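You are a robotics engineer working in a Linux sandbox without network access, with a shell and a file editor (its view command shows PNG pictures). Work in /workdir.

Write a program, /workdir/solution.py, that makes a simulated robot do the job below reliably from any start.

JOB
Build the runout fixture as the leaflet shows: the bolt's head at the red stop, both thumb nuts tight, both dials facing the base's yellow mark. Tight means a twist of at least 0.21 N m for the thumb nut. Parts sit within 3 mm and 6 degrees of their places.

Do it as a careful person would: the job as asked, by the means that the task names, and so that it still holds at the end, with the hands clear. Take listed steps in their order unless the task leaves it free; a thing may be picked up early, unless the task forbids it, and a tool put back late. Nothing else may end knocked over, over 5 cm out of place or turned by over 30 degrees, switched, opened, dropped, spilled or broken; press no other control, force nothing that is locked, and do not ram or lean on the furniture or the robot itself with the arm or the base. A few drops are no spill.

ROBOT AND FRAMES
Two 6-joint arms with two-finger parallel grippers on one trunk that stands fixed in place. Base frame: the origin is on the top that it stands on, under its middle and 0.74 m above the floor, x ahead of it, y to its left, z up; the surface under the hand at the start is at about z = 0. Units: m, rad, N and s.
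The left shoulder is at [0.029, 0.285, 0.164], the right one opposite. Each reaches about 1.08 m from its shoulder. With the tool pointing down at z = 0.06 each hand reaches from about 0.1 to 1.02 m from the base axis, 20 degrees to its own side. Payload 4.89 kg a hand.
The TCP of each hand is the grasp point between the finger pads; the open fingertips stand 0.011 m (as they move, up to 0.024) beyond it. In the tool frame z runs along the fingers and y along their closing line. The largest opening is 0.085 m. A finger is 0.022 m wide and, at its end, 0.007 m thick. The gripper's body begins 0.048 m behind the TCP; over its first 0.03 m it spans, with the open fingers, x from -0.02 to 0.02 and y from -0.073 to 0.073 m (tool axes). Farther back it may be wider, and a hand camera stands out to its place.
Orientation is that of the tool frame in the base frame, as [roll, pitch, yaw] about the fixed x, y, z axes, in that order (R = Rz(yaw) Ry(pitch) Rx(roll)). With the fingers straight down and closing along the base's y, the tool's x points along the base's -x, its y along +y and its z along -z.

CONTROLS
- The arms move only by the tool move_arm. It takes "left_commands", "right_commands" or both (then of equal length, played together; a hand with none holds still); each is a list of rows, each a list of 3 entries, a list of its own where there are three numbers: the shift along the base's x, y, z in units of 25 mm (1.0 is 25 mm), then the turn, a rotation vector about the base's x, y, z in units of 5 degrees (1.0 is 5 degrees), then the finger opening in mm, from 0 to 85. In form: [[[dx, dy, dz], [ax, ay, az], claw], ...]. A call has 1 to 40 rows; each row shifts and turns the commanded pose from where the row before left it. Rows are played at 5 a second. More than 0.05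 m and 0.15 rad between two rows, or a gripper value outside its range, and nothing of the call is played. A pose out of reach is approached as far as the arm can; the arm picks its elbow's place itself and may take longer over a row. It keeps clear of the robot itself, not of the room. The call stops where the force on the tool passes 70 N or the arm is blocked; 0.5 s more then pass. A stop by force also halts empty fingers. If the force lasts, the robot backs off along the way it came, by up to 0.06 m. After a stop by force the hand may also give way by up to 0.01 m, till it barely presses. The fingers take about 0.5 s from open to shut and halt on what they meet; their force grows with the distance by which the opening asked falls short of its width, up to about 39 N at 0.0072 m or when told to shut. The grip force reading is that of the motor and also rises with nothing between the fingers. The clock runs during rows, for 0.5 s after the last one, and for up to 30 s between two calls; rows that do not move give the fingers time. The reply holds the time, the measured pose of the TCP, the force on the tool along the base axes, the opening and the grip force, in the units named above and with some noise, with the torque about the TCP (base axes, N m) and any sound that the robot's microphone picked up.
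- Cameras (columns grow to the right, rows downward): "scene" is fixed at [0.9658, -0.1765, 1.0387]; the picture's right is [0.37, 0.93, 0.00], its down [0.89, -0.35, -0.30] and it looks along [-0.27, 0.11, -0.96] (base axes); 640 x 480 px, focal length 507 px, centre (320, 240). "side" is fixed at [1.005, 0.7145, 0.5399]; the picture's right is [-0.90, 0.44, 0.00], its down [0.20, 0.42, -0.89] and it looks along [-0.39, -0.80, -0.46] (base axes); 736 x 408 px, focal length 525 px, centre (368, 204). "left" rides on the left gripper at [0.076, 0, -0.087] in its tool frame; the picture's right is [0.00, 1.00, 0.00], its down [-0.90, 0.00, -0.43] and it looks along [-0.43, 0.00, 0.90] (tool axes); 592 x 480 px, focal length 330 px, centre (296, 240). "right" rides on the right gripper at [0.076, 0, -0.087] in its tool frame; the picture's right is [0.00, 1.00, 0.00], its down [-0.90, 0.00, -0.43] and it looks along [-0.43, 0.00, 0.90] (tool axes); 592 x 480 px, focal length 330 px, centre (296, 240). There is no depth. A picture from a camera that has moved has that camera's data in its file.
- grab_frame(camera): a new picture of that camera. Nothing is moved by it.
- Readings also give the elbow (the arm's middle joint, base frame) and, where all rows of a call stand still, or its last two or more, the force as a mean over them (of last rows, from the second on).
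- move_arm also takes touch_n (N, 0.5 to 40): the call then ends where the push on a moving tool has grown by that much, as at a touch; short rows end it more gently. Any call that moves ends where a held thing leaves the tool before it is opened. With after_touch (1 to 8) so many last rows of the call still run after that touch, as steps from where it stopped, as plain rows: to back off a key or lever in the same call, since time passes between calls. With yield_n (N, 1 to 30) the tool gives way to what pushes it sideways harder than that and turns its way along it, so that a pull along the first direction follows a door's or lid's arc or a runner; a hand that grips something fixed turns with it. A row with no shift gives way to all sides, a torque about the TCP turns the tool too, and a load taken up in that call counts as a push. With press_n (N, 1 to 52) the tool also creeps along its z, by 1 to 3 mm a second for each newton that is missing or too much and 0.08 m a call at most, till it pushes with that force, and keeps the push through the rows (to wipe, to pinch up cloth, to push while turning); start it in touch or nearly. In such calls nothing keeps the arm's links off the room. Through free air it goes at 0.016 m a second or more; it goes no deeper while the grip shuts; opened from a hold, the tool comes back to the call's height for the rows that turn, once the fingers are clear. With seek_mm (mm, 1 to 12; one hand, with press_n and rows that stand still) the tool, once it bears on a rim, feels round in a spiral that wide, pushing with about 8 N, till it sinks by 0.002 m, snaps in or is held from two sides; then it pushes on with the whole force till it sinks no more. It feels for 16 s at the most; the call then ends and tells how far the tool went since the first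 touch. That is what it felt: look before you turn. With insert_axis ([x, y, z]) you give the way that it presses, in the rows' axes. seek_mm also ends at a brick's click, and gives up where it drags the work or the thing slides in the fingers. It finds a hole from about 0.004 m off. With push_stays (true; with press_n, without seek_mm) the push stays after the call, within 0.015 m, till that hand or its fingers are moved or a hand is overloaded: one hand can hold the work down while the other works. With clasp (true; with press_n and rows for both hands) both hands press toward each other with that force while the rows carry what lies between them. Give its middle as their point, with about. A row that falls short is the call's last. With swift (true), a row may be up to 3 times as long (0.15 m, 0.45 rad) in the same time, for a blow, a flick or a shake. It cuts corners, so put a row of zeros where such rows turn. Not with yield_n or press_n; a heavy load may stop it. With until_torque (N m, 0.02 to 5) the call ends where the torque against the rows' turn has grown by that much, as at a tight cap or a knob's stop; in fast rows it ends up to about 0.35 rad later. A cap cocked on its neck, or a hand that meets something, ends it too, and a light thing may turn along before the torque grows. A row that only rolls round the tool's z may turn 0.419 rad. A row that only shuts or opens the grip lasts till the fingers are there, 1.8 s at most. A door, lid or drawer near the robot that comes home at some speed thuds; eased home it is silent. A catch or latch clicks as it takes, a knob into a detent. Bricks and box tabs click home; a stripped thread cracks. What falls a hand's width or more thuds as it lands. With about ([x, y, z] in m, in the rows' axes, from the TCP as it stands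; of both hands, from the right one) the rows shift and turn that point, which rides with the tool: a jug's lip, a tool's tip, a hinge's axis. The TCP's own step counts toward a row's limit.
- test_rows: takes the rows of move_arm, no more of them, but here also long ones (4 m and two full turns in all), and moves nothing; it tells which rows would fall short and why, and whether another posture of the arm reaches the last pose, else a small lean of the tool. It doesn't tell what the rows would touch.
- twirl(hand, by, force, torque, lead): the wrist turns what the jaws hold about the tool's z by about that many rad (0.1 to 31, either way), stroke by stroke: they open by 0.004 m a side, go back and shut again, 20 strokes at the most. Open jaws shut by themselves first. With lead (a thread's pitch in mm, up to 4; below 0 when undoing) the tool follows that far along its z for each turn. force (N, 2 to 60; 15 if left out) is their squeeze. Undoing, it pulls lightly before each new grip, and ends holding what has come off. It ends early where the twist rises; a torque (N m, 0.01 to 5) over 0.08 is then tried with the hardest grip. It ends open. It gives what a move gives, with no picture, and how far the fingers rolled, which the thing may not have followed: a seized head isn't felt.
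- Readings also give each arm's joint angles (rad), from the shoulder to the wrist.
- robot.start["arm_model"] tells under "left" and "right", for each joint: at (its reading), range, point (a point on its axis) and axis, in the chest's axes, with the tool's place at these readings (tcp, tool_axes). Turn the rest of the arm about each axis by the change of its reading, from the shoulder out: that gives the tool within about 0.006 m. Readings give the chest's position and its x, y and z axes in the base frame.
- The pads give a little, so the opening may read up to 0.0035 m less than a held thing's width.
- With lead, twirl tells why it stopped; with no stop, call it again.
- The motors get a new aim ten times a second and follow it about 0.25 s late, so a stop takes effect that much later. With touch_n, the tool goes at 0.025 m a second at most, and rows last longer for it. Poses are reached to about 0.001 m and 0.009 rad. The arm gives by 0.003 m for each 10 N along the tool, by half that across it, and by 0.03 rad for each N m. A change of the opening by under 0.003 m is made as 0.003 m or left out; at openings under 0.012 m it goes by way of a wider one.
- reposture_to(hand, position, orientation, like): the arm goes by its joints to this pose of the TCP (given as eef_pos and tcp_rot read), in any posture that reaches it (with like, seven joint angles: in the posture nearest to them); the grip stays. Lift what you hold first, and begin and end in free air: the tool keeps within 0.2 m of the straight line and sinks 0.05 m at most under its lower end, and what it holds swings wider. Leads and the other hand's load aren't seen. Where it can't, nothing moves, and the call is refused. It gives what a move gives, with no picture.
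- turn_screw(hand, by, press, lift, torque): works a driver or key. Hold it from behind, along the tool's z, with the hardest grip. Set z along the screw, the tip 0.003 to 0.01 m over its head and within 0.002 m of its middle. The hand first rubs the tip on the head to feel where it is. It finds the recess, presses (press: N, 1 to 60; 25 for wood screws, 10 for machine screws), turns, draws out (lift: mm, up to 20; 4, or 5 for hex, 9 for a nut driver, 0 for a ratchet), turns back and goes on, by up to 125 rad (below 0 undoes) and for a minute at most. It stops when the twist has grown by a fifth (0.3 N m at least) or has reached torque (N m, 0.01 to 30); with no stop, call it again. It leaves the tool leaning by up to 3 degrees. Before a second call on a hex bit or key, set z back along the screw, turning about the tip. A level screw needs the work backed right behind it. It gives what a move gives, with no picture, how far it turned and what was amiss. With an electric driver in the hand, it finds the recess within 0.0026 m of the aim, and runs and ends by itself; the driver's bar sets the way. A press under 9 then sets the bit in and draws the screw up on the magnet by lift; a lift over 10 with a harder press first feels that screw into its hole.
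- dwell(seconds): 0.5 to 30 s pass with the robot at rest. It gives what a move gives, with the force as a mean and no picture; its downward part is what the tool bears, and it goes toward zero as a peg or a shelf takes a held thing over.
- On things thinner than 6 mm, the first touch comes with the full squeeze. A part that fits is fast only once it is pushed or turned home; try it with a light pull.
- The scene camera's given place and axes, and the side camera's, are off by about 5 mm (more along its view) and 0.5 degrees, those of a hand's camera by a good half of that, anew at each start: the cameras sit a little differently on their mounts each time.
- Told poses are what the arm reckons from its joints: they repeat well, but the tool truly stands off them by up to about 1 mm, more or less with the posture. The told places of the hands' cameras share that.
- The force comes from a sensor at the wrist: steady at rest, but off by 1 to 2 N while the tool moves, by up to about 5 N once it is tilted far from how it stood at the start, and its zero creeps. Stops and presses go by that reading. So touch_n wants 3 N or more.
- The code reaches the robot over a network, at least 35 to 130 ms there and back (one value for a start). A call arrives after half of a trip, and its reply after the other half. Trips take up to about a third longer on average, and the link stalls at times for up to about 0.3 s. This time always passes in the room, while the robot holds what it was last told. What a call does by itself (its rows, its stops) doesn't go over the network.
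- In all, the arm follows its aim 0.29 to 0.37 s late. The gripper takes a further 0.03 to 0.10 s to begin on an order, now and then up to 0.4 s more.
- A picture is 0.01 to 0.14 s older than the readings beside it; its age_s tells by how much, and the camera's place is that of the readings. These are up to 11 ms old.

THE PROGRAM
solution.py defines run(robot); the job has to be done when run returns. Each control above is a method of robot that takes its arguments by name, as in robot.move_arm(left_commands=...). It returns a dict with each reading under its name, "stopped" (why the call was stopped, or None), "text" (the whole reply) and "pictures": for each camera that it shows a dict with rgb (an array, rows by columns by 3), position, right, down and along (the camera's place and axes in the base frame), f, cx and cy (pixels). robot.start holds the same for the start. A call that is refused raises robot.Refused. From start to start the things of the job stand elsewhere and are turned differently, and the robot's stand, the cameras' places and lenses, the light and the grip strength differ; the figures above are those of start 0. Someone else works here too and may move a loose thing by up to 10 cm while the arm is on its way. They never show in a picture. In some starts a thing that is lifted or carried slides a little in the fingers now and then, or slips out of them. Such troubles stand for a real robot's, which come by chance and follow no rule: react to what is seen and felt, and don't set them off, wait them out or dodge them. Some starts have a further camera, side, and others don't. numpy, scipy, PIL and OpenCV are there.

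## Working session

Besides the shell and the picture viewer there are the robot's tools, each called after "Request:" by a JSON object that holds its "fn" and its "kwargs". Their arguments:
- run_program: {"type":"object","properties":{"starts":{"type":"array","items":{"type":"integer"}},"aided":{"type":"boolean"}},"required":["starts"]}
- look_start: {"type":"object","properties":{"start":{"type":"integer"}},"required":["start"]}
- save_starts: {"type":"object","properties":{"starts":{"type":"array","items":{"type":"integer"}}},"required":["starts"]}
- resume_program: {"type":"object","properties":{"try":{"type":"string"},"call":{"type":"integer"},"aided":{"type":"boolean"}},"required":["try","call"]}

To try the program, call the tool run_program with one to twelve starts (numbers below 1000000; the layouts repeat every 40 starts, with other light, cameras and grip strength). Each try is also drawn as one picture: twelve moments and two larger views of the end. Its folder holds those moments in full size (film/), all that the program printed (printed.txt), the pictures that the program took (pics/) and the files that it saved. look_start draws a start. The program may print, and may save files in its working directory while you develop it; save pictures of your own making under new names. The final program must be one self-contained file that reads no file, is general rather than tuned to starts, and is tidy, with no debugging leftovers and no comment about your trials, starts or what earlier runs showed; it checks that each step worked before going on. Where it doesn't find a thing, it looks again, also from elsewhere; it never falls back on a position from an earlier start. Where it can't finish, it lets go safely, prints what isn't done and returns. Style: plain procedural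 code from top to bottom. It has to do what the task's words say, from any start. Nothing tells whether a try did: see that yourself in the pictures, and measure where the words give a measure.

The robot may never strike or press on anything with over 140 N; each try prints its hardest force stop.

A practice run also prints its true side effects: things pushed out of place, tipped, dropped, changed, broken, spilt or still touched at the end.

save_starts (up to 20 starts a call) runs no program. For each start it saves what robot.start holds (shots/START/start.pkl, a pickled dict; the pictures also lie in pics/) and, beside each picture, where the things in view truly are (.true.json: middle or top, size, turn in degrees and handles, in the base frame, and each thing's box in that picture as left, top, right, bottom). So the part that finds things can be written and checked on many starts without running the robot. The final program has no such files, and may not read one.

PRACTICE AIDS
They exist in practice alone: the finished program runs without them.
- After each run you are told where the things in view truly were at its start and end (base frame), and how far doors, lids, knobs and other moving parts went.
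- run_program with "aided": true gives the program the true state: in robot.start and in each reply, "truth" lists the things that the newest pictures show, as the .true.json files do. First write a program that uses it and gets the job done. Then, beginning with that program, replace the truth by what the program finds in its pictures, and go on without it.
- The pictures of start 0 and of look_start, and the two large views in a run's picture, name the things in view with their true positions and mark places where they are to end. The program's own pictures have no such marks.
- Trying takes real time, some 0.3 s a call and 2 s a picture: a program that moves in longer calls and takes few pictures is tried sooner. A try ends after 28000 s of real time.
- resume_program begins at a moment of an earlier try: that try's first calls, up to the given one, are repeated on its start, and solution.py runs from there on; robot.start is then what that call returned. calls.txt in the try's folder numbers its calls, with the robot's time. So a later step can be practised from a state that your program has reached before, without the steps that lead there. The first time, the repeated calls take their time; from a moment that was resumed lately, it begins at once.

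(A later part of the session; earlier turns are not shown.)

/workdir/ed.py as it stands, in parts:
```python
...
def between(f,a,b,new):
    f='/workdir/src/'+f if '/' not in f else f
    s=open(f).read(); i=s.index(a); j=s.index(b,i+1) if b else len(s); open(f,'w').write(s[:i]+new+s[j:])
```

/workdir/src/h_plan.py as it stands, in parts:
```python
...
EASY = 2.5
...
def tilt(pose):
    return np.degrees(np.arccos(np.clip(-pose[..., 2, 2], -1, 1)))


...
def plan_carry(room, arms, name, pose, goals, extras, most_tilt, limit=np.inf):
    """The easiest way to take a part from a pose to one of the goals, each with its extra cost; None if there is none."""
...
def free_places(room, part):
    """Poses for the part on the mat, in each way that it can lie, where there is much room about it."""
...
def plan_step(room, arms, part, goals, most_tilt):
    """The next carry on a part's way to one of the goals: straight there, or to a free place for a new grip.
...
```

```bash
cd /workdir; cat src/f_room.py src/g_move.py
```

```text
# ---------------------------------------------------------------- room for the hand and the arm

MAP_LOW, MAP_SIZE = np.array([-0.5, -0.85]), (950, 1700)
MARGINS = (12, 6, 3, 1)


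def map_cells(points):
    index = np.clip(np.rint((points[:, :2] - MAP_LOW) / MM).astype(int), 0, np.array(MAP_SIZE) - 1)
    return index[:, 0], index[:, 1]


def room_map(job, without=None, clutter=True):
    """The height of the bench at each millimetre, with the things on it widened by each of the margins."""
    heights = np.zeros(MAP_SIZE, np.float32)
    if clutter and len(job.clutter):
        np.maximum.at(heights, map_cells(job.clutter), job.clutter[:, 2])
        heights = cv2.dilate(heights, np.ones((11, 11), np.uint8))
    for other in job.things:
        if other is not without and other.state != "held":
            points = apply(other.pose, other.model.skin)
            np.maximum.at(heights, map_cells(points), points[:, 2].astype(np.float32))
    wide = {m: cv2.dilate(heights, cv2.getStructuringElement(cv2.MORPH_ELLIPSE if m > 1 else cv2.MORPH_RECT, (2 * m + 1,) * 2))
            for m in MARGINS}
    index = np.argwhere(wide[3][::6, ::6] > 0.03) * 6
    tops = np.c_[index * MM + MAP_LOW, wide[3][tuple(index.T)]]
    return Record(heights=wide, tops=cKDTree(np.vstack([tops, -Z])), known={})


def headroom(room, points, margin):
    """How far the points could sink before one of them touches."""
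    return (points[:, 2] - room.heights[margin][map_cells(points)]).min()


def fingertip(width):
    """How far the fingertips stand beyond the TCP at this opening, in millimetres."""
    return np.sqrt(57.5 ** 2 - (width / 2 - 5.5) ** 2) - 33


@lru_cache(None)
def fingers(opening, shut):
    """The solids that the fingers sweep between two openings (mm), in the tool frame."""
    inner, outer, tip, root = shut / 2, opening / 2, fingertip(shut), fingertip(opening)
    link = [(inner + 1, tip - 38), (7, -85), (70, -92), (max(68, outer + 32), -62), (outer + 32, tip - 45), (outer + 14, tip - 38)]
    return [solid for side in (EYE, spin(Z, 180)) for solid in (
        block((-11, 11), (inner, outer + 7), (root - 37.5, tip), place=side, skin=2.5, pitch=99),
        block((-9, 9), (inner, outer + 14), (root - 42, tip - 6), place=side, skin=3.5, pitch=99),
        prism(cv2.convexHull(np.float32(link))[:, 0], -19, 19, side @ ALONG_X, skin=5, pitch=99))]


PALM = np.vstack([solid.skin for solid in (
    prism([(22, -48), (-22, -48), (-42, -82), (42, -82)], -20, 20, ALONG_X, skin=5), rod(78, -190, -85, skin=8),
    block((-53, -30), (-14, 14), (-122, -80), skin=5), block((35, 100), (-17, 17), (-120, -78), skin=5))])


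@lru_cache(None)
def hand_points(opening, shut):
    return np.vstack([PALM] + [solid.skin for solid in fingers(opening, shut)])


def joint_frames(arm, angles):
    """How each joint has moved the rest of the arm, in the bench frame."""
    frames = [inverse(arm.bench) @ arm.chest]
    for point, axis, turn in zip(arm.points, arm.axes, angles - arm.zero):
        step = frame(turn=axis * turn)
        step[:3, 3] = point - step[:3, :3] @ point
        frames.append(frames[-1] @ step)
    return np.array(frames[1:])


def joint_lines(arm, frames):
    return (np.einsum("nij,nj->ni", frames[:, :3, :3], arm.points) + frames[:, :3, 3],
            np.einsum("nij,nj->ni", frames[:, :3, :3], arm.axes))


def solve(arm, pose):
    """The joint angles for a tool pose in the arm's usual posture, or None."""
    angles = arm.zero.copy()
    for _ in range(30):
        frames = joint_frames(arm, angles)
        tool = frames[-1] @ arm.tool
        error = np.concatenate(gap(tool, pose))
        points, axes = joint_lines(arm, frames)
        if norm(error) < 2e-3:
            angles[-1] = (angles[-1] + np.pi) % (2 * np.pi) - np.pi
            inside = (angles > arm.ranges[:, 0] + 0.1) & (angles < arm.ranges[:, 1] - 0.1)
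            return angles if (inside | (norm(axes) == 0)).all() else None
        if abs(error[3:] @ axes[-1]) > 0.5:
            angles[-1] += error[3:] @ axes[-1]
            continue
        slopes = np.c_[np.cross(axes, tool[:3, 3] - points), axes]
        step = slopes @ np.linalg.solve(slopes.T @ slopes + 1e-4 * np.eye(6), error)
        angles[:-1] = np.clip(angles + step / max(1, abs(step).max() / 0.4), *arm.ranges.T)[:-1]
        angles[-1] += step[-1] / max(1, abs(step).max() / 0.4)
    return None


def arm_clearance(arm, room, angles):
    """The least distance from the arm's links to the table and the things on it."""
    points, axes = joint_lines(arm, joint_frames(arm, angles))
    elbow = points[3] + (points[1] - points[3]) @ axes[1] * axes[1]
    wrist = points[6] + (points[5] - points[6]) @ axes[6] * axes[6]
    links = [(points[1], elbow, 0.052), (elbow, points[3], 0.06), (points[3], points[4], 0.045),
             (points[4], points[5], 0.055), (points[5], wrist, 0.055)]
    centres = np.vstack([np.linspace(a, b, 20) for a, b, _ in links])
    return (np.minimum(room.tops.query(centres)[0], centres[:, 2] - 0.03) - np.repeat([link[2] for link in links], 20)).min()


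# ---------------------------------------------------------------- moving and looking

DOWN = spin(Y, 180)


def read(arm, reply):
    arm.told = frame(reply[arm.name + "_eef_pos"], Rotation.from_euler("xyz", reply[arm.name + "_tcp_rot"]).as_rotvec())
    arm.pose = inverse(arm.bench) @ arm.told
    arm.angles = np.array(reply[arm.name + "_joint angles"])
    arm.width = reply[arm.name + "_gripper_width"] / MM
    arm.force = np.array(reply[arm.name + "_wrist_force"])


def camera_pose(picture):
    return frame(picture["position"], Rotation.from_matrix(np.c_[picture["right"], picture["down"], picture["along"]]).as_rotvec())


def make_arm(start, name, side):
    """bench: the bench frame as this arm reckons it. aim: its commanded pose. mount: its camera in the tool frame."""
    model = start["arm_model"][name]
    chest = frame(start["chest position"], Rotation.from_matrix(np.transpose(start["chest axes"])).as_rotvec())
    arm = Record(name=name, side=side, bench=EYE, chest=chest, opening=85, load=None, grip=None, parked=False,
                 zero=np.array(model["at"]), ranges=np.array(model["range"]),
                 points=np.array(model["point"]), axes=np.array(model["axis"]),
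                 tool=frame(model["tcp"], Rotation.from_matrix(np.transpose(model["tool_axes"])).as_rotvec()))
    read(arm, start)
    arm.aim = arm.told
    arm.mount = arm.told_mount = inverse(arm.told) @ camera_pose(start["pictures"][name])
    return arm


def move(job, arm, poses, opening=None, stride=40, rest=0, **options):
    """Leads the tool through the poses in rows of at most `stride` mm. Returns why it stopped early, or None."""
    arm.opening = arm.opening if opening is None else opening
    arm.parked = False
    rows = []
    for pose in poses:
        by, turn = gap(arm.aim, arm.bench @ pose)
        count = int(max(norm(by) / (stride * MM), norm(turn) / 0.14)) + 1
        rows += [[(by / count / 0.025).tolist(), (np.degrees(turn) / count / 5).tolist(), float(arm.opening)]] * count
        arm.aim = arm.bench @ pose
    rows += [[[0, 0, 0], [0, 0, 0], float(arm.opening)]] * rest
    for first in range(0, len(rows), 40):
        reply = job.robot.move_arm(**{arm.name + "_commands": rows[first:first + 40]}, **options)
        read(arm, reply)
        if reply["stopped"]:
            break
    trace(job, arm, reply, rows, options)  # dev
    by, turn = gap(arm.aim, arm.told)
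    if reply["stopped"] or "press_n" in options or norm(by) > 2.5 * MM or norm(turn) > 0.03:
        arm.aim = arm.told
    return reply["stopped"]


def aimed(arm):
    return inverse(arm.bench) @ arm.aim


def carried_points(arm):
    """The hand's outline, with what it holds, in the tool frame."""
    if arm.load is None:
        return hand_points(round(arm.opening), round(arm.opening))
    return np.vstack([hand_points(round(arm.width), round(arm.width)), apply(inverse(arm.grip), arm.load.model.skin[::3])])


def travel(job, arm, target, opening=None, rest=0):
    """Goes up, across and down to a pose, just high enough to clear everything on the way."""
    for other in job.arms:
        if other is not arm and not other.parked:
            other.parked = True
            arm.parked = True
            park(job, other)
    end = solve(arm, target)
    if end is None:
        raise Trouble(f"the {arm.name} arm cannot reach there")
    room, start = room_map(job), aimed(arm)
    by = target[:3, 3] - start[:3, 3]
    count = int(max(norm(by[:2]) / 0.04, abs(end - arm.angles).max() / 0.13)) + 1
    shares = np.arange(count + 1) / count
    path = [start] + [joint_frames(arm, arm.angles + share * (end - arm.angles))[-1] @ arm.tool for share in shares[1:-1]] + [target]
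    path = [moved(pose, start[:3, 3] + share * by - pose[:3, 3]) for pose, share in zip(path, shares)]
    points = carried_points(arm)
    if opening is not None:
        points = np.vstack([points, hand_points(opening, opening)])
    safe = max(pose[2, 3] - headroom(room, apply(pose, points), 12) for pose in path) + 15 * MM
    heights = np.interp(shares, (0, 1), (max(safe, start[2, 3]), max(safe, target[2, 3])))
    path = [moved(pose, (height - pose[2, 3]) * Z) for pose, height in zip(path, heights)]
    lift = path[:1] * 2 if safe > start[2, 3] else []
    drop = [path[-1], target] if safe > target[2, 3] else []
    stopped = move(job, arm, lift + path[1:] + drop, opening, stride=45, rest=rest)
    if stopped or norm(gap(arm.pose, target)[0]) > 5 * MM:
        raise Trouble(f"the {arm.name} arm did not get there: {stopped}")


def park(job, arm):
    travel(job, arm, inverse(arm.bench) @ frame([0.33, 0.42 * arm.side, 0.36]) @ DOWN)
    arm.parked = True


def take_view(job, arm):
    picture = job.robot.grab_frame(camera=arm.name)["pictures"][arm.name]
    told = camera_pose(picture) @ inverse(arm.told_mount)
    told[:3, 3] = arm.told[:3, 3]
    corners = [apply(inverse(arm.mount), solid.corners) for solid in fingers(round(arm.width) + 2, round(arm.width))]
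    view = make_view(picture, inverse(arm.bench) @ told @ arm.mount, [c[:, :2] / np.maximum(c[:, 2:], 0.01) for c in corners])
    view.open[-50:] = 0
    view.told = told
    keep_view(job, arm, view)  # dev
    return view


def heading(pose):
    """The tool's turn about the vertical in degrees; at zero the hand camera is on the robot's side of it."""
    return np.degrees(np.arctan2(-pose[0, 1], pose[1, 1]))


def look_from(job, arm, eye, yaw, pitch=0):
    """A view with the camera at that place, or as near to it as the hand and the arm find room; None if they don't."""
    room = room_map(job)
    pose = spin(Z, yaw) @ spin(Y, pitch) @ DOWN
    pose[:3, 3] = eye - pose[:3, :3] @ arm.mount[:3, 3]
    for _ in range(8):
        pose = moved(pose, max(0, 15 * MM - headroom(room, apply(pose, carried_points(arm)), 12)) * Z)
        angles = solve(arm, pose)
        if angles is not None and arm_clearance(arm, room, angles) > 3 * MM:
            travel(job, arm, pose, rest=1)
            return take_view(job, arm)
        pose = moved(pose, 0.025 * unit(np.array([0, 0.1 * arm.side, pose[2, 3]]) - pose[:3, 3]))
    return None


def look_at_base(job, arm, looks):
    views = []
    for yaw, pitch, distance in looks:
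        ray = (spin(Z, yaw * arm.side) @ spin(Y, pitch + 15))[:3, 2]
        views.append(look_from(job, arm, BASE_TOP * MM * Z + distance * ray, yaw * arm.side, pitch))
    return [view for view in views if view]


def calibrate_arm(arm, base_views, other_views=()):
    arm.mount, arm.bench, score = calibrate(base_views, [view.told for view in base_views], arm.mount, arm.bench)
    print("calibrated", arm.name, arm.bench[:3, 3], np.concatenate(gap(arm.told_mount, arm.mount)) * 1000, score)  # dev
    arm.pose = inverse(arm.bench) @ arm.told
    for view in [*base_views, *other_views]:
        view.pose = inverse(arm.bench) @ view.told @ arm.mount
    if score < 0.45:
        raise Stuck("the base is not seen clearly")


def sweep(job, arm, aside=0):
    """Views of this arm's half of the table: outward along the back, then inward along the front."""
    looks = ([(-0.03, y, -90) for y in steps(-0.08, 0.37, 0.09)] + [(-0.02, 0.42, -30), (0.14, 0.40, 30)]
             + [(0.16, y, 90) for y in steps(0.05, 0.5, 0.09)[::-1]])
    views = [look_from(job, arm, np.array([x + aside, (y + aside) * arm.side, 0.3]), yaw * arm.side) for x, y, yaw in looks]
    return [view for view in views if view]


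def survey(job):
    """Finds the base, calibrates both hand cameras on it, and finds everything else on the table."""
    views = []
    for arm in job.arms:
        if not job.things:
            for x, y in (0.5, 0), (0.55, -0.1), (0.55, 0.1), (0.42, 0):
                base, score = find_base(look_from(job, arm, np.array([x + 0.2, y, 0.44]), 0, 10))
                if score > 0.4:
                    break
            else:
                raise Stuck("the base was not found")
            for each in job.arms:
                each.bench = base
            job.things = [thing("holder", model, pose, "fixed") for model, pose in HOLDERS]
            views.append(take_view(job, arm))
            leaflet = thing("leaflet", LEAFLET, find_leaflet(views), "fixed")
            job.things.append(leaflet)
        base_views = look_at_base(job, arm, [(0, 0, 0.2), (0, 28, 0.22), (-60, 10, 0.21), (-100, -20, 0.24)])
        own = sweep(job, arm)
        base_views += look_at_base(job, arm, [(100, -20, 0.24), (60, 10, 0.21)])
        calibrate_arm(arm, base_views, own + (views if arm is job.arms[0] else []))
        views += base_views + own
        leaflet.pose = find_leaflet(views[:1] + views_of(views, leaflet.pose[:3, 3] + 0.21 * Y, 4)
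                                    + views_of(views, leaflet.pose[:3, 3] - 0.21 * Y, 4))
    job.clutter = find_clutter(views)
    identify(job, views)
```

```bash
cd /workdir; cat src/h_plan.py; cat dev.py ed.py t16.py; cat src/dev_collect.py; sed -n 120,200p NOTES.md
```

```text
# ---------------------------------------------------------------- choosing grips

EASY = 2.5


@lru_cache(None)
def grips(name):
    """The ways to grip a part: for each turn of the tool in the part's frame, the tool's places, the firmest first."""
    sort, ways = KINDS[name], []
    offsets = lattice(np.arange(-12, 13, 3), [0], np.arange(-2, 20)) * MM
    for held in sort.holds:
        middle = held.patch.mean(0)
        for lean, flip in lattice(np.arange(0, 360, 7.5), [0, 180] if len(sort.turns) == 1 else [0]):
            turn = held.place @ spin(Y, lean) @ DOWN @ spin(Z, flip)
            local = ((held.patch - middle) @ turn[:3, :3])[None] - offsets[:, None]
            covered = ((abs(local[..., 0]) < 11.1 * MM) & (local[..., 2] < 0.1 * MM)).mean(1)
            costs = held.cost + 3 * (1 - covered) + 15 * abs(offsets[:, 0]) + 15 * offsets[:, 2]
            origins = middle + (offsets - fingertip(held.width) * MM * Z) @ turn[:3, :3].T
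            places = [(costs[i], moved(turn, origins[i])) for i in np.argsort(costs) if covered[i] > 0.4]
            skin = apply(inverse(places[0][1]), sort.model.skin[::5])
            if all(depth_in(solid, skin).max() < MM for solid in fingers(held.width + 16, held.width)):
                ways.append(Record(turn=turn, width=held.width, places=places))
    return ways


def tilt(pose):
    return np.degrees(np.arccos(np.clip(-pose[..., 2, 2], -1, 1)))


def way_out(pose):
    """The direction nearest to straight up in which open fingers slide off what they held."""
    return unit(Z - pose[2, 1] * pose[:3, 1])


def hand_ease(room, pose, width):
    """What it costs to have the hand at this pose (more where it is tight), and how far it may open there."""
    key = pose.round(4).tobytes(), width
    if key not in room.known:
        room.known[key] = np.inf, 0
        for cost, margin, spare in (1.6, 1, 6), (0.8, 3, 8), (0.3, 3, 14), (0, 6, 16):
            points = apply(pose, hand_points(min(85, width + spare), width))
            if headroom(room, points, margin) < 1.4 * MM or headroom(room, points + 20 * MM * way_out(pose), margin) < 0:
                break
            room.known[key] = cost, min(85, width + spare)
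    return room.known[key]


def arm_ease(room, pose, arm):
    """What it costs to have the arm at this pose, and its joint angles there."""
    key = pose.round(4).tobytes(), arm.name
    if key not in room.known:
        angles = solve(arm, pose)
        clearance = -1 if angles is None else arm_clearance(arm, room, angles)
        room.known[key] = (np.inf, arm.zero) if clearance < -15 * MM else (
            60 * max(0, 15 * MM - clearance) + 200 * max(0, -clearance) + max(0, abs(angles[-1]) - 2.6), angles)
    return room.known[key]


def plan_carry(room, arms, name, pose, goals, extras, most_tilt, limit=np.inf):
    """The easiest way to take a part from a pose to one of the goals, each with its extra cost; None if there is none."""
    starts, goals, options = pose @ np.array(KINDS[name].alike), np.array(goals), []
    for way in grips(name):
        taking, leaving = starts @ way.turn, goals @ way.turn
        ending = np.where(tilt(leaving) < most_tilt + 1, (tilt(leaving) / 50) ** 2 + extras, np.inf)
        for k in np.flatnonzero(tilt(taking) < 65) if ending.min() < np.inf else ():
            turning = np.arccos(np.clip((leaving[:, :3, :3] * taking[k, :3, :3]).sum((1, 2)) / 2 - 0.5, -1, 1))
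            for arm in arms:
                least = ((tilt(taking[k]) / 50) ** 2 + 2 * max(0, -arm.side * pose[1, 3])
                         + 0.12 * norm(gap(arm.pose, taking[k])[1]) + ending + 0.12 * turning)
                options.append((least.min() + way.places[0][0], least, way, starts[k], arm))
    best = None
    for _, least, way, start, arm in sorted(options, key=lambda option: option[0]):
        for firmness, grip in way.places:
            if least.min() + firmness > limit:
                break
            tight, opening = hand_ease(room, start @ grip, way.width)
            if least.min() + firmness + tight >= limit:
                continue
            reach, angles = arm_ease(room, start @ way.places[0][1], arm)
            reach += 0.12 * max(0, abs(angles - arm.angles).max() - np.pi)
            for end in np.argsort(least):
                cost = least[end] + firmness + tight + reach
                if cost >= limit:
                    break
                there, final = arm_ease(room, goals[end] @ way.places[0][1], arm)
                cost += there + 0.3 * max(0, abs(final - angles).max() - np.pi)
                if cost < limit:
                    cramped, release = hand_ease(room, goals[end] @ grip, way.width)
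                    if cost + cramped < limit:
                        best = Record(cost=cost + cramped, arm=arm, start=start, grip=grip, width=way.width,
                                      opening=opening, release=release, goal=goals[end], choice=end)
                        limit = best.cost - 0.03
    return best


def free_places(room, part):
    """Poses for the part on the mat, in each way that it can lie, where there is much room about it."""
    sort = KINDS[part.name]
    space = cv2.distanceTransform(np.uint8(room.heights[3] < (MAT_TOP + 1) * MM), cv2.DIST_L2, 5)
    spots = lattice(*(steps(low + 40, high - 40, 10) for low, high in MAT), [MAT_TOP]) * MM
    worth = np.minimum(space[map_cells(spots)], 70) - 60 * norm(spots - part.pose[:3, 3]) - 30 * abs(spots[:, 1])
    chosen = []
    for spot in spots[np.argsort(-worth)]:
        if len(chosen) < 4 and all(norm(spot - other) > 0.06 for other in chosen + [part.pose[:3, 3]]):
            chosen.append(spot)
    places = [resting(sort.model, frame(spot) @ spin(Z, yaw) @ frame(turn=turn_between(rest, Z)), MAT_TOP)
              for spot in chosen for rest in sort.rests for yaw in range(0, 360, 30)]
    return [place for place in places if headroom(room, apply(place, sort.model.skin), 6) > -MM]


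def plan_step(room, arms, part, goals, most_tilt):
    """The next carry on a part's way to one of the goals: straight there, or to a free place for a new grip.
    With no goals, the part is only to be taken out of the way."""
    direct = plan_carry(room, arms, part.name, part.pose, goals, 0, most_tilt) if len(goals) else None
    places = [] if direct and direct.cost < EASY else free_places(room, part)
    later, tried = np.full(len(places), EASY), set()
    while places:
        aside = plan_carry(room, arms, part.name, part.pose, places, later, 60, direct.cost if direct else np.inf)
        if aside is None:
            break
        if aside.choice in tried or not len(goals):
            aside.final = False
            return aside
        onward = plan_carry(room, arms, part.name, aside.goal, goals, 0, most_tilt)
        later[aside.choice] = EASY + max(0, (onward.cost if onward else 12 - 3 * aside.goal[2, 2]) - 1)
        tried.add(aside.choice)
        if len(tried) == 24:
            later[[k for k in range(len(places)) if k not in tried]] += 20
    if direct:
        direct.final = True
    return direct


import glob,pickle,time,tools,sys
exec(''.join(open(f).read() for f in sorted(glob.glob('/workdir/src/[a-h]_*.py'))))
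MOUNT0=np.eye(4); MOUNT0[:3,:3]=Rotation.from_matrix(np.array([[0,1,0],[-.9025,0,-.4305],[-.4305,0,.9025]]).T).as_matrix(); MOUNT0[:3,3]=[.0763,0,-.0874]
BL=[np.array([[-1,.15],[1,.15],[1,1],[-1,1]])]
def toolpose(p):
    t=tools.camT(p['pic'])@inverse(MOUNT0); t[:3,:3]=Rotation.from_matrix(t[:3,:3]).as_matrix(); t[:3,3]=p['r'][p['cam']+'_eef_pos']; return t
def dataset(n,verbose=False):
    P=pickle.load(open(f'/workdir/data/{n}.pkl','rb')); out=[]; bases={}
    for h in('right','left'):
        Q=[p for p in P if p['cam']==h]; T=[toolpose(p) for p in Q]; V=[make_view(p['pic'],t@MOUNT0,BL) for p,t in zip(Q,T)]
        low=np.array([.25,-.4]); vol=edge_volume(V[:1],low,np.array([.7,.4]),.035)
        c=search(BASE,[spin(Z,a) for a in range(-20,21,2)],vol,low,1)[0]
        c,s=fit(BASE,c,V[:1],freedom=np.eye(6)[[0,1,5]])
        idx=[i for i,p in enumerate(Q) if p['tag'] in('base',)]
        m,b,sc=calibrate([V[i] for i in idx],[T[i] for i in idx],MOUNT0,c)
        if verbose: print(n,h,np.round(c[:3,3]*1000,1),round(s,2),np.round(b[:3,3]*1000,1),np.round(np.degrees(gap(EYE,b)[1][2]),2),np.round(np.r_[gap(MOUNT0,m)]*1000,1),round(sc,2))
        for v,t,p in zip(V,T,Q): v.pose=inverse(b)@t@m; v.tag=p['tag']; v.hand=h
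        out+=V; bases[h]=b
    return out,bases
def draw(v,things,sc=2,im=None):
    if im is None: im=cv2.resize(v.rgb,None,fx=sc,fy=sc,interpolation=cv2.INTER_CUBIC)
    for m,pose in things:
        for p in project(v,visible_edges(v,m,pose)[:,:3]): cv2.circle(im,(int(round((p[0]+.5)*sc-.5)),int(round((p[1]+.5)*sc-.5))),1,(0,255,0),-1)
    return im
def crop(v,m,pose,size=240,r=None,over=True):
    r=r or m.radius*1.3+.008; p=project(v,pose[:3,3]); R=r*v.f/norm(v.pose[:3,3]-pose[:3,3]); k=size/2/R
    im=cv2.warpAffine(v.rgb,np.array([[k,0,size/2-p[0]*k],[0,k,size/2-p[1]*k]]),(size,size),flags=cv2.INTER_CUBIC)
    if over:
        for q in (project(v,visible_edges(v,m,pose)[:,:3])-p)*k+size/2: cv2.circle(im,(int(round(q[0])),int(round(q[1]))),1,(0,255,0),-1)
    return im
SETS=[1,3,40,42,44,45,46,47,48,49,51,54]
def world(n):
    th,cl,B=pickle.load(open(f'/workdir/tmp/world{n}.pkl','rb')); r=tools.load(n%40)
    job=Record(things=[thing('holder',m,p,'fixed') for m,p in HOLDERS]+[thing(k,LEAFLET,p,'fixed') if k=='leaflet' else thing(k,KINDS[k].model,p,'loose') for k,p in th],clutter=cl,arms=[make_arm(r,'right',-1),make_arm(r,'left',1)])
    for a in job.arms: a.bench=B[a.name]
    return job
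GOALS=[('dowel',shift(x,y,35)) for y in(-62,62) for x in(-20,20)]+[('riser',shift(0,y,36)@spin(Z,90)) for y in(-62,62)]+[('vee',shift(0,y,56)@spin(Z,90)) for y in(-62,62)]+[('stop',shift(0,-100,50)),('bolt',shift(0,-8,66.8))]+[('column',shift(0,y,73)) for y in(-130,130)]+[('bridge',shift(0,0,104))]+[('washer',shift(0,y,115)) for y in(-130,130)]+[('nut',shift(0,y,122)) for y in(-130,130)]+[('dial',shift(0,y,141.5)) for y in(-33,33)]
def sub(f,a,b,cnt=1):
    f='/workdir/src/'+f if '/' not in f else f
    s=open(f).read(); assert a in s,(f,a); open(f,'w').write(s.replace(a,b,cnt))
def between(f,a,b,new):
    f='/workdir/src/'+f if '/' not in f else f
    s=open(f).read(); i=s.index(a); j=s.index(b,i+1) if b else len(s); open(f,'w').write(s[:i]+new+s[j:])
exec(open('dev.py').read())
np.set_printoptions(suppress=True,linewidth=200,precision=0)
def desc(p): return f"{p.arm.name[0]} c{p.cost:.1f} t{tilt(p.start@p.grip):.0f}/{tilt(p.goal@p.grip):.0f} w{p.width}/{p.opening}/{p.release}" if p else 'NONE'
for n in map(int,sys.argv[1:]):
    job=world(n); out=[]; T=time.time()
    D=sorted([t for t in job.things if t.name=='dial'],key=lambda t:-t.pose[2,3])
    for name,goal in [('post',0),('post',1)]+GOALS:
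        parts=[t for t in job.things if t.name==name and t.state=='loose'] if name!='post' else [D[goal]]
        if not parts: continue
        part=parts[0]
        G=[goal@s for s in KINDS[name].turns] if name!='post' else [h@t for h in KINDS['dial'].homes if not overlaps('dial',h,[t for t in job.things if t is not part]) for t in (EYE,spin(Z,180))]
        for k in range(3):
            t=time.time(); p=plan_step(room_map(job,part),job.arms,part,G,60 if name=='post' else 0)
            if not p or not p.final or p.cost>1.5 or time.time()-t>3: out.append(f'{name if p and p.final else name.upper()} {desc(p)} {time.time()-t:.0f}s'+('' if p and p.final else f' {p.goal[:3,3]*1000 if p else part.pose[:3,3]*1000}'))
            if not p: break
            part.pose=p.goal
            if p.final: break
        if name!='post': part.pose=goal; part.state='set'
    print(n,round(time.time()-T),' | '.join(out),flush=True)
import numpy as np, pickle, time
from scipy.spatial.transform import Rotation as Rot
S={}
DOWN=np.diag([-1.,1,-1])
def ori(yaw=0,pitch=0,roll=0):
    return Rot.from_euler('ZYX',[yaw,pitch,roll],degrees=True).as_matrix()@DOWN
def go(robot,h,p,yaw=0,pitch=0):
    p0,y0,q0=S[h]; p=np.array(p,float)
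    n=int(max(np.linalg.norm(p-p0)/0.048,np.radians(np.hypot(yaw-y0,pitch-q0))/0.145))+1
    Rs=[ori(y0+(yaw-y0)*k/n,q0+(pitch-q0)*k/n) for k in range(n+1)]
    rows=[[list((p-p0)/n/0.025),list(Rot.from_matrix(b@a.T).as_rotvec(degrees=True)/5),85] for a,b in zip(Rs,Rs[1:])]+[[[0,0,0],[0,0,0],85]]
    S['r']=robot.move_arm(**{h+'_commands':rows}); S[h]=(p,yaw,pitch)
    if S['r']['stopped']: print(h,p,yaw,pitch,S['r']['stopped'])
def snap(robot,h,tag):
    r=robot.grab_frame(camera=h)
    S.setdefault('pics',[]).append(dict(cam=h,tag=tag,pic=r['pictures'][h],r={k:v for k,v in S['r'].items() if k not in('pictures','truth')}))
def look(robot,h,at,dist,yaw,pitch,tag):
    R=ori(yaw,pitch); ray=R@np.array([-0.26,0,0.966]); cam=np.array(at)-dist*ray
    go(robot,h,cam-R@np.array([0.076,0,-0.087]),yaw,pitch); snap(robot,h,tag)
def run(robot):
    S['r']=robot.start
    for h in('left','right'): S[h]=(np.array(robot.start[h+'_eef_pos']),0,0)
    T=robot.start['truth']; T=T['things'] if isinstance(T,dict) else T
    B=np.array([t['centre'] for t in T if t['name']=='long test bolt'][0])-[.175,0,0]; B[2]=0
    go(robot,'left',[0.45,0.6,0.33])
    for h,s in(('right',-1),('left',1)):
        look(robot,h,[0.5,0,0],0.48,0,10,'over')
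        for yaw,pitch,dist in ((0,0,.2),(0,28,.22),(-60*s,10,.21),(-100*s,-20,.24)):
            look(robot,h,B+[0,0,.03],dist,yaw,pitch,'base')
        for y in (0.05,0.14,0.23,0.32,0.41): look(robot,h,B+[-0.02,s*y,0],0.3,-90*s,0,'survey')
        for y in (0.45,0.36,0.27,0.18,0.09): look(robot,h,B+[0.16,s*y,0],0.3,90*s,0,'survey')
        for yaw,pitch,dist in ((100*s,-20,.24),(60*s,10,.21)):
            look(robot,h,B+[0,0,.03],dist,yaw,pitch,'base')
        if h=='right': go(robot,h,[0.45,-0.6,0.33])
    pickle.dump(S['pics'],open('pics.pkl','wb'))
```

View /workdir/start0/pics/000_scene.png

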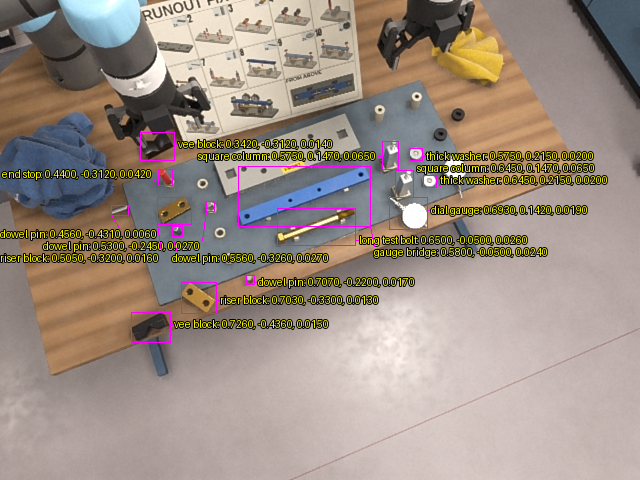

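```bash
cd /workdir; ls tmp runs pics data | head -120; cat tools.py; cat shots/0/pics/000_scene.true.json | head -c 2500
```

```text
data:
1.pkl
3.pkl
40.pkl
42.pkl
44.pkl
45.pkl
46.pkl
47.pkl
48.pkl
49.pkl
51.pkl
54.pkl

pics:

runs:
003_start1
004_start0
005_start0
006_start1
006_start3
007_start1
008_start40
008_start42
008_start44
008_start45
008_start46
008_start47
008_start48
008_start49
008_start51
008_start54

tmp:
a.png
a1.png
a2.png
b.png
c.png
cal0.pkl
cal1.pkl
d.png
id1.png
id3.png
id40.png
id42.png
id44.png
id45.png
id46.png
id47.png
id48.png
id49.png
id51.png
id54.png
o1.txt
o2.txt
things1.pkl
things3.pkl
things40.pkl
things42.pkl
things44.pkl
things45.pkl
things46.pkl
things47.pkl
things48.pkl
things49.pkl
things51.pkl
things54.pkl
world1.pkl
world3.pkl
world40.pkl
world42.pkl
world44.pkl
world45.pkl
world46.pkl
world47.pkl
world48.pkl
world49.pkl
world51.pkl
world54.pkl
import pickle, json, numpy as np, cv2
from PIL import Image
def load(i): return pickle.load(open(f'/workdir/shots/{i}/start.pkl','rb'))
def truth(i):
    out={}
    for c in ['scene','left','right','side']:
        try: t=json.load(open(f'/workdir/shots/{i}/pics/000_{c}.true.json'))
        except Exception: continue
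        for th in t['things']:
            out[(th['name'],tuple(th['centre']))]=th
    return list(out.values())
def sheet(ims,cols,path,scale=1):
    h=max(i.shape[0] for i in ims); w=max(i.shape[1] for i in ims)
    rows=(len(ims)+cols-1)//cols
    S=np.zeros((rows*h,cols*w,3),np.uint8)
    for k,i in enumerate(ims):
        S[k//cols*h:k//cols*h+i.shape[0],k%cols*w:k%cols*w+i.shape[1]]=i
    if scale!=1: S=cv2.resize(S,None,fx=scale,fy=scale,interpolation=cv2.INTER_AREA if scale<1 else cv2.INTER_CUBIC)
    Image.fromarray(S).save(path)
from scipy.spatial.transform import Rotation as Rot
def tcp(r,h):
    T=np.eye(4); T[:3,:3]=Rot.from_euler('xyz',r[h+'_tcp_rot']).as_matrix(); T[:3,3]=r[h+'_eef_pos']; return T
def camT(p):
    T=np.eye(4); T[:3,:3]=np.array([p['right'],p['down'],p['along']]).T; T[:3,3]=p['position']; return T
def rect(rgb,C,f,o,ex,ey,xr,yr,res,grid=10,gamma=1):
    xs=np.arange(xr[0],xr[1],res); ys=np.arange(yr[0],yr[1],res)
    X,Y=np.meshgrid(xs,ys); P=np.array(o)+X[...,None]*np.array(ex)/1000+Y[...,None]*np.array(ey)/1000
    Q=(P-C[:3,3])@C[:3,:3]; u=Q[...,0]/Q[...,2]*f+rgb.shape[1]/2-0.5; v=Q[...,1]/Q[...,2]*f+rgb.shape[0]/2-0.5
    im=cv2.remap(rgb,u.astype('f4'),v.astype('f4'),cv2.INTER_CUBIC)
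    im=(255*(im/255.)**gamma).astype(np.uint8)
    if grid:
        ov=im.copy()
        for x in range(int(np.ceil(xr[0]/grid))*grid,int(xr[1]),grid):
            c=int(round((x-xr[0])/res)); cv2.line(ov,(c,0),(c,len(ys)),(0,255,0) if x%(5*grid) else (255,0,0))
            if x%(2*grid)==0: cv2.putText(im,str(x),(c+1,10),0,.38,(255,255,0)); cv2.putText(ov,str(x),(c+1,10),0,.38,(255,255,0))
        for y in range(int(np.ceil(yr[0]/grid))*grid,int(yr[1]),grid):
            c=int(round((y-yr[0])/res)); cv2.line(ov,(0,c),(len(xs),c),(0,255,0) if y%(5*grid) else (255,0,0))
            if y%(2*grid)==0: cv2.putText(im,str(y),(0,c-1),0,.38,(255,255,0)); cv2.putText(ov,str(y),(0,c-1),0,.38,(255,255,0))
        im=cv2.addWeighted(im,.7,ov,.3,0)
    return im
{"time_s": 0.0, "things": [{"name": "dowel pin", "centre": [0.707, -0.22, 0.017], "size": [0.012, 0.012, 0.034], "yaw": 122.0, "tilt": 0, "foot_top_z": [0.0, 0.034], "box": [246, 275, 254, 284]}, {"name": "dowel pin", "centre": [0.456, -0.431, 0.006], "size": [0.012, 0.012, 0.034], "yaw": 180.0, "tilt": 90, "foot_top_z": [-0.002, 0.014], "box": [111, 205, 128, 215]}, {"name": "dowel pin", "centre": [0.53, -0.245, 0.027], "size": [0.012, 0.012, 0.034], "yaw": 90.0, "tilt": 0, "foot_top_z": [0.01, 0.044], "box": [206, 201, 214, 211]}, {"name": "dowel pin", "centre": [0.556, -0.326, 0.027], "size": [0.012, 0.012, 0.034], "yaw": -42.0, "tilt": 0, "foot_top_z": [0.01, 0.044], "box": [172, 226, 182, 236]}, {"name": "riser block", "centre": [0.703, -0.33, 0.013], "size": [0.03, 0.064, 0.012], "yaw": 123.0, "tilt": 12, "foot_top_z": [0.0, 0.027], "box": [181, 282, 216, 313]}, {"name": "vee block", "centre": [0.726, -0.436, 0.015], "size": [0.03, 0.064, 0.028], "yaw": -174.0, "tilt": 90, "foot_top_z": [0.0, 0.03], "box": [131, 312, 170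, 342]}, {"name": "riser block", "centre": [0.505, -0.32, 0.016], "size": [0.03, 0.064, 0.012], "yaw": 10.0, "tilt": 0, "foot_top_z": [0.01, 0.022], "box": [157, 197, 191, 224]}, {"name": "vee block", "centre": [0.342, -0.312, 0.014], "size": [0.03, 0.064, 0.028], "yaw": -170.0, "tilt": 0, "foot_top_z": [0.0, 0.028], "box": [140, 132, 174, 160]}, {"name": "end stop", "centre": [0.44, -0.312, 0.042], "size": [0.014, 0.014, 0.064], "yaw": 90.0, "tilt": 0, "foot_top_z": [0.01, 0.074], "box": [158, 169, 172, 185]}, {"name": "long test bolt", "centre": [0.65, -0.05, 0.026], "size": [0.024, 0.028, 0.17], "yaw": 180.0, "tilt": 90, "foot_top_z": [0.013, 0.039], "box": [277, 208, 355, 245]}, {"name": "gauge bridge", "centre": [0.58, -0.05, 0.024], "size": [0.29, 0.03, 0.012], "yaw": 90.0, "tilt": 0, "foot_top_z": [0.018, 0.03], "box": [238, 166, 370, 226]}, {"name": "square column", "centre": [0.645, 0.147, 0.065], "size": [0.02, 0.02, 0.11], "yaw": 90.0, "tilt": 0, "foot_top_z": [0.01, 0.12], "box": [395, 170, 413, 197]}, {"name": "thick washer", "centre": [0.645, 0.215, 0.02], "size": [0.026, 0.026, 0.004], "yaw": 90.0, "tilt": 0, "foot_top_z": [0.018, 0.022], "box": [423, 175, 436, 187]}, {"name": "square column", "centre": [0.575, 0.147, 0.065], "size": [0.02, 0.02, 0.11], "yaw": 90.0, "tilt": 0, "foot_top_z": [0.01, 0.12], "box": [382, 141, 398, 169]}, {"name": "thick washer", "centre": [0.575, 0.215, 0.02], "size": [0.026, 0.026, 0.004],
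```

```bash
cd /workdir; ls runs/008_start40 runs/008_start40/pics | head -30; head -8 runs/008_start40/calls.txt | cut -c1-200
python - <<'E'
from ed import *
between('h_plan.py','def plan_step',None,'''def plan_step(room, arms, part, goals, most_tilt):
    """The next carry on a part's way to one of the goals: straight there, or to a free place for a new grip.
    With no goals, the part is only to be taken out of the way."""
    direct = plan_carry(room, arms, part.name, part.pose, goals, 0, most_tilt) if len(goals) else None
    places = [] if direct and direct.cost < EASY + 1 + tilt(direct.goal @ direct.grip) / 30 else free_places(room, part)
    later = np.array([EASY + 5 * (1 - place[2, 2]) * (part.name != "dial") for place in places])
    settled = (later > EASY + 1) | (len(goals) == 0)
    for count in range(25 if places else 0):
        aside = plan_carry(room, arms, part.name, part.pose, places, later + 20 * (count == 24) * ~settled, 60,
                           direct.cost if direct else np.inf)
        if aside is None:
            break
        if settled[aside.choice]:
            aside.final = False
            return aside
        onward = plan_carry(room, arms, part.name, aside.goal, goals, 0, most_tilt)
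        later[aside.choice] += max(0, (onward.cost if onward else 12) - 1 - most_tilt / 40)
        settled[aside.choice] = True
    if direct:
        direct.final = True
    return direct


''')
E
(python t16.py 1 3 40 42 44 45 > tmp/o1.txt &  python t16.py 46 47 48 49 51 54 > tmp/o2.txt; wait); cat tmp/o1.txt tmp/o2.txt
```

```text
runs/008_start40:
calls.txt
film
film.png
pics
pics.pkl
printed.txt
solution.py

runs/008_start40/pics:
000_left.json
000_left.png
000_right.json
000_right.png
000_scene.json
000_scene.png
000_side.json
000_side.png
004_right.json
004_right.png
006_right.json
006_right.png
008_right.json
008_right.png
011_right.json
011_right.png
013_right.json
013_right.png
015_right.json
015_right.png
1 2.9 s move_arm
2 5.2 s move_arm
3 5.3 s grab_frame
4 7.5 s move_arm
5 7.6 s grab_frame
6 9.4 s move_arm
7 9.5 s grab_frame
8 12.0 s move_arm
1 15 post l c2.0 t24/49 w54/70/70 2s | post l c3.7 t52/40 w54/70/70 2s | DOWEL r c6.0 t30/60 w12/28/28 3s [ 163. -278.   27.]
3 17 post l c4.0 t60/30 w54/68/70 2s | post l c3.1 t45/45 w54/70/70 1s | NUT l c8.7 t15/0 w28/44/44 5s [134. 318.  24.] | NUT l c5.1 t30/60 w28/44/44 2s [ 65. 318.  18.]
40 10 post l c2.9 t38/54 w54/70/70 0s | post l c3.6 t54/54 w54/68/70 0s | DOWEL r c5.9 t38/53 w12/28/28 3s [ 124. -308.   27.] | VEE r c5.7 t45/45 w64/80/80 0s [ 173. -318.   24.]
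42 12 post l c3.2 t38/54 w54/68/70 1s | post l c3.9 t43/56 w54/70/70 2s | DOWEL r c5.8 t37/53 w12/28/28 2s [ 173. -278.   27.] | VEE r c5.2 t38/52 w64/80/80 0s [ 163. -278.   24.]
44 11 post l c2.7 t21/56 w54/68/70 2s | post l c3.0 t27/54 w54/70/70 1s
45 15 post l c3.8 t60/33 w54/68/70 2s | post r c5.3 t45/60 w54/68/68 4s
46 28 post l c3.6 t37/58 w54/68/70 3s | POST l c3.9 t9/15 w54/70/70 15s [134. 318.  20.] | post l c2.7 t30/60 w54/70/70 1s
47 40 POST l c3.2 t0/0 w54/70/70 7s [ 75. 318.  20.] | post l c2.6 t45/45 w54/70/70 0s | POST l c5.6 t0/0 w54/62/70 24s [173. 129.  20.] | post l c2.9 t30/60 w54/70/70 1s | VEE r c3.3 t3/23 w64/80/80 0s [  36. -308.   24.]
48 17 POST l c3.8 t12/8 w54/70/70 8s [ 36. 278.  20.] | post l c2.8 t30/60 w54/70/70 1s | post l c2.6 t45/45 w54/70/70 0s | VEE r c5.4 t30/60 w64/80/80 0s [  65. -318.   24.]
49 8 post l c3.3 t45/47 w54/68/70 1s | post l c4.1 t37/58 w54/70/70 2s
51 49 post l c2.9 t45/47 w54/70/70 1s | POST l c5.9 t6/15 w54/68/70 43s [163. 318.  20.] | post l c3.1 t45/45 w54/70/70 1s
54 4 post l c1.9 t31/47 w54/70/70 0s | post l c2.7 t45/45 w54/70/70 0s
```

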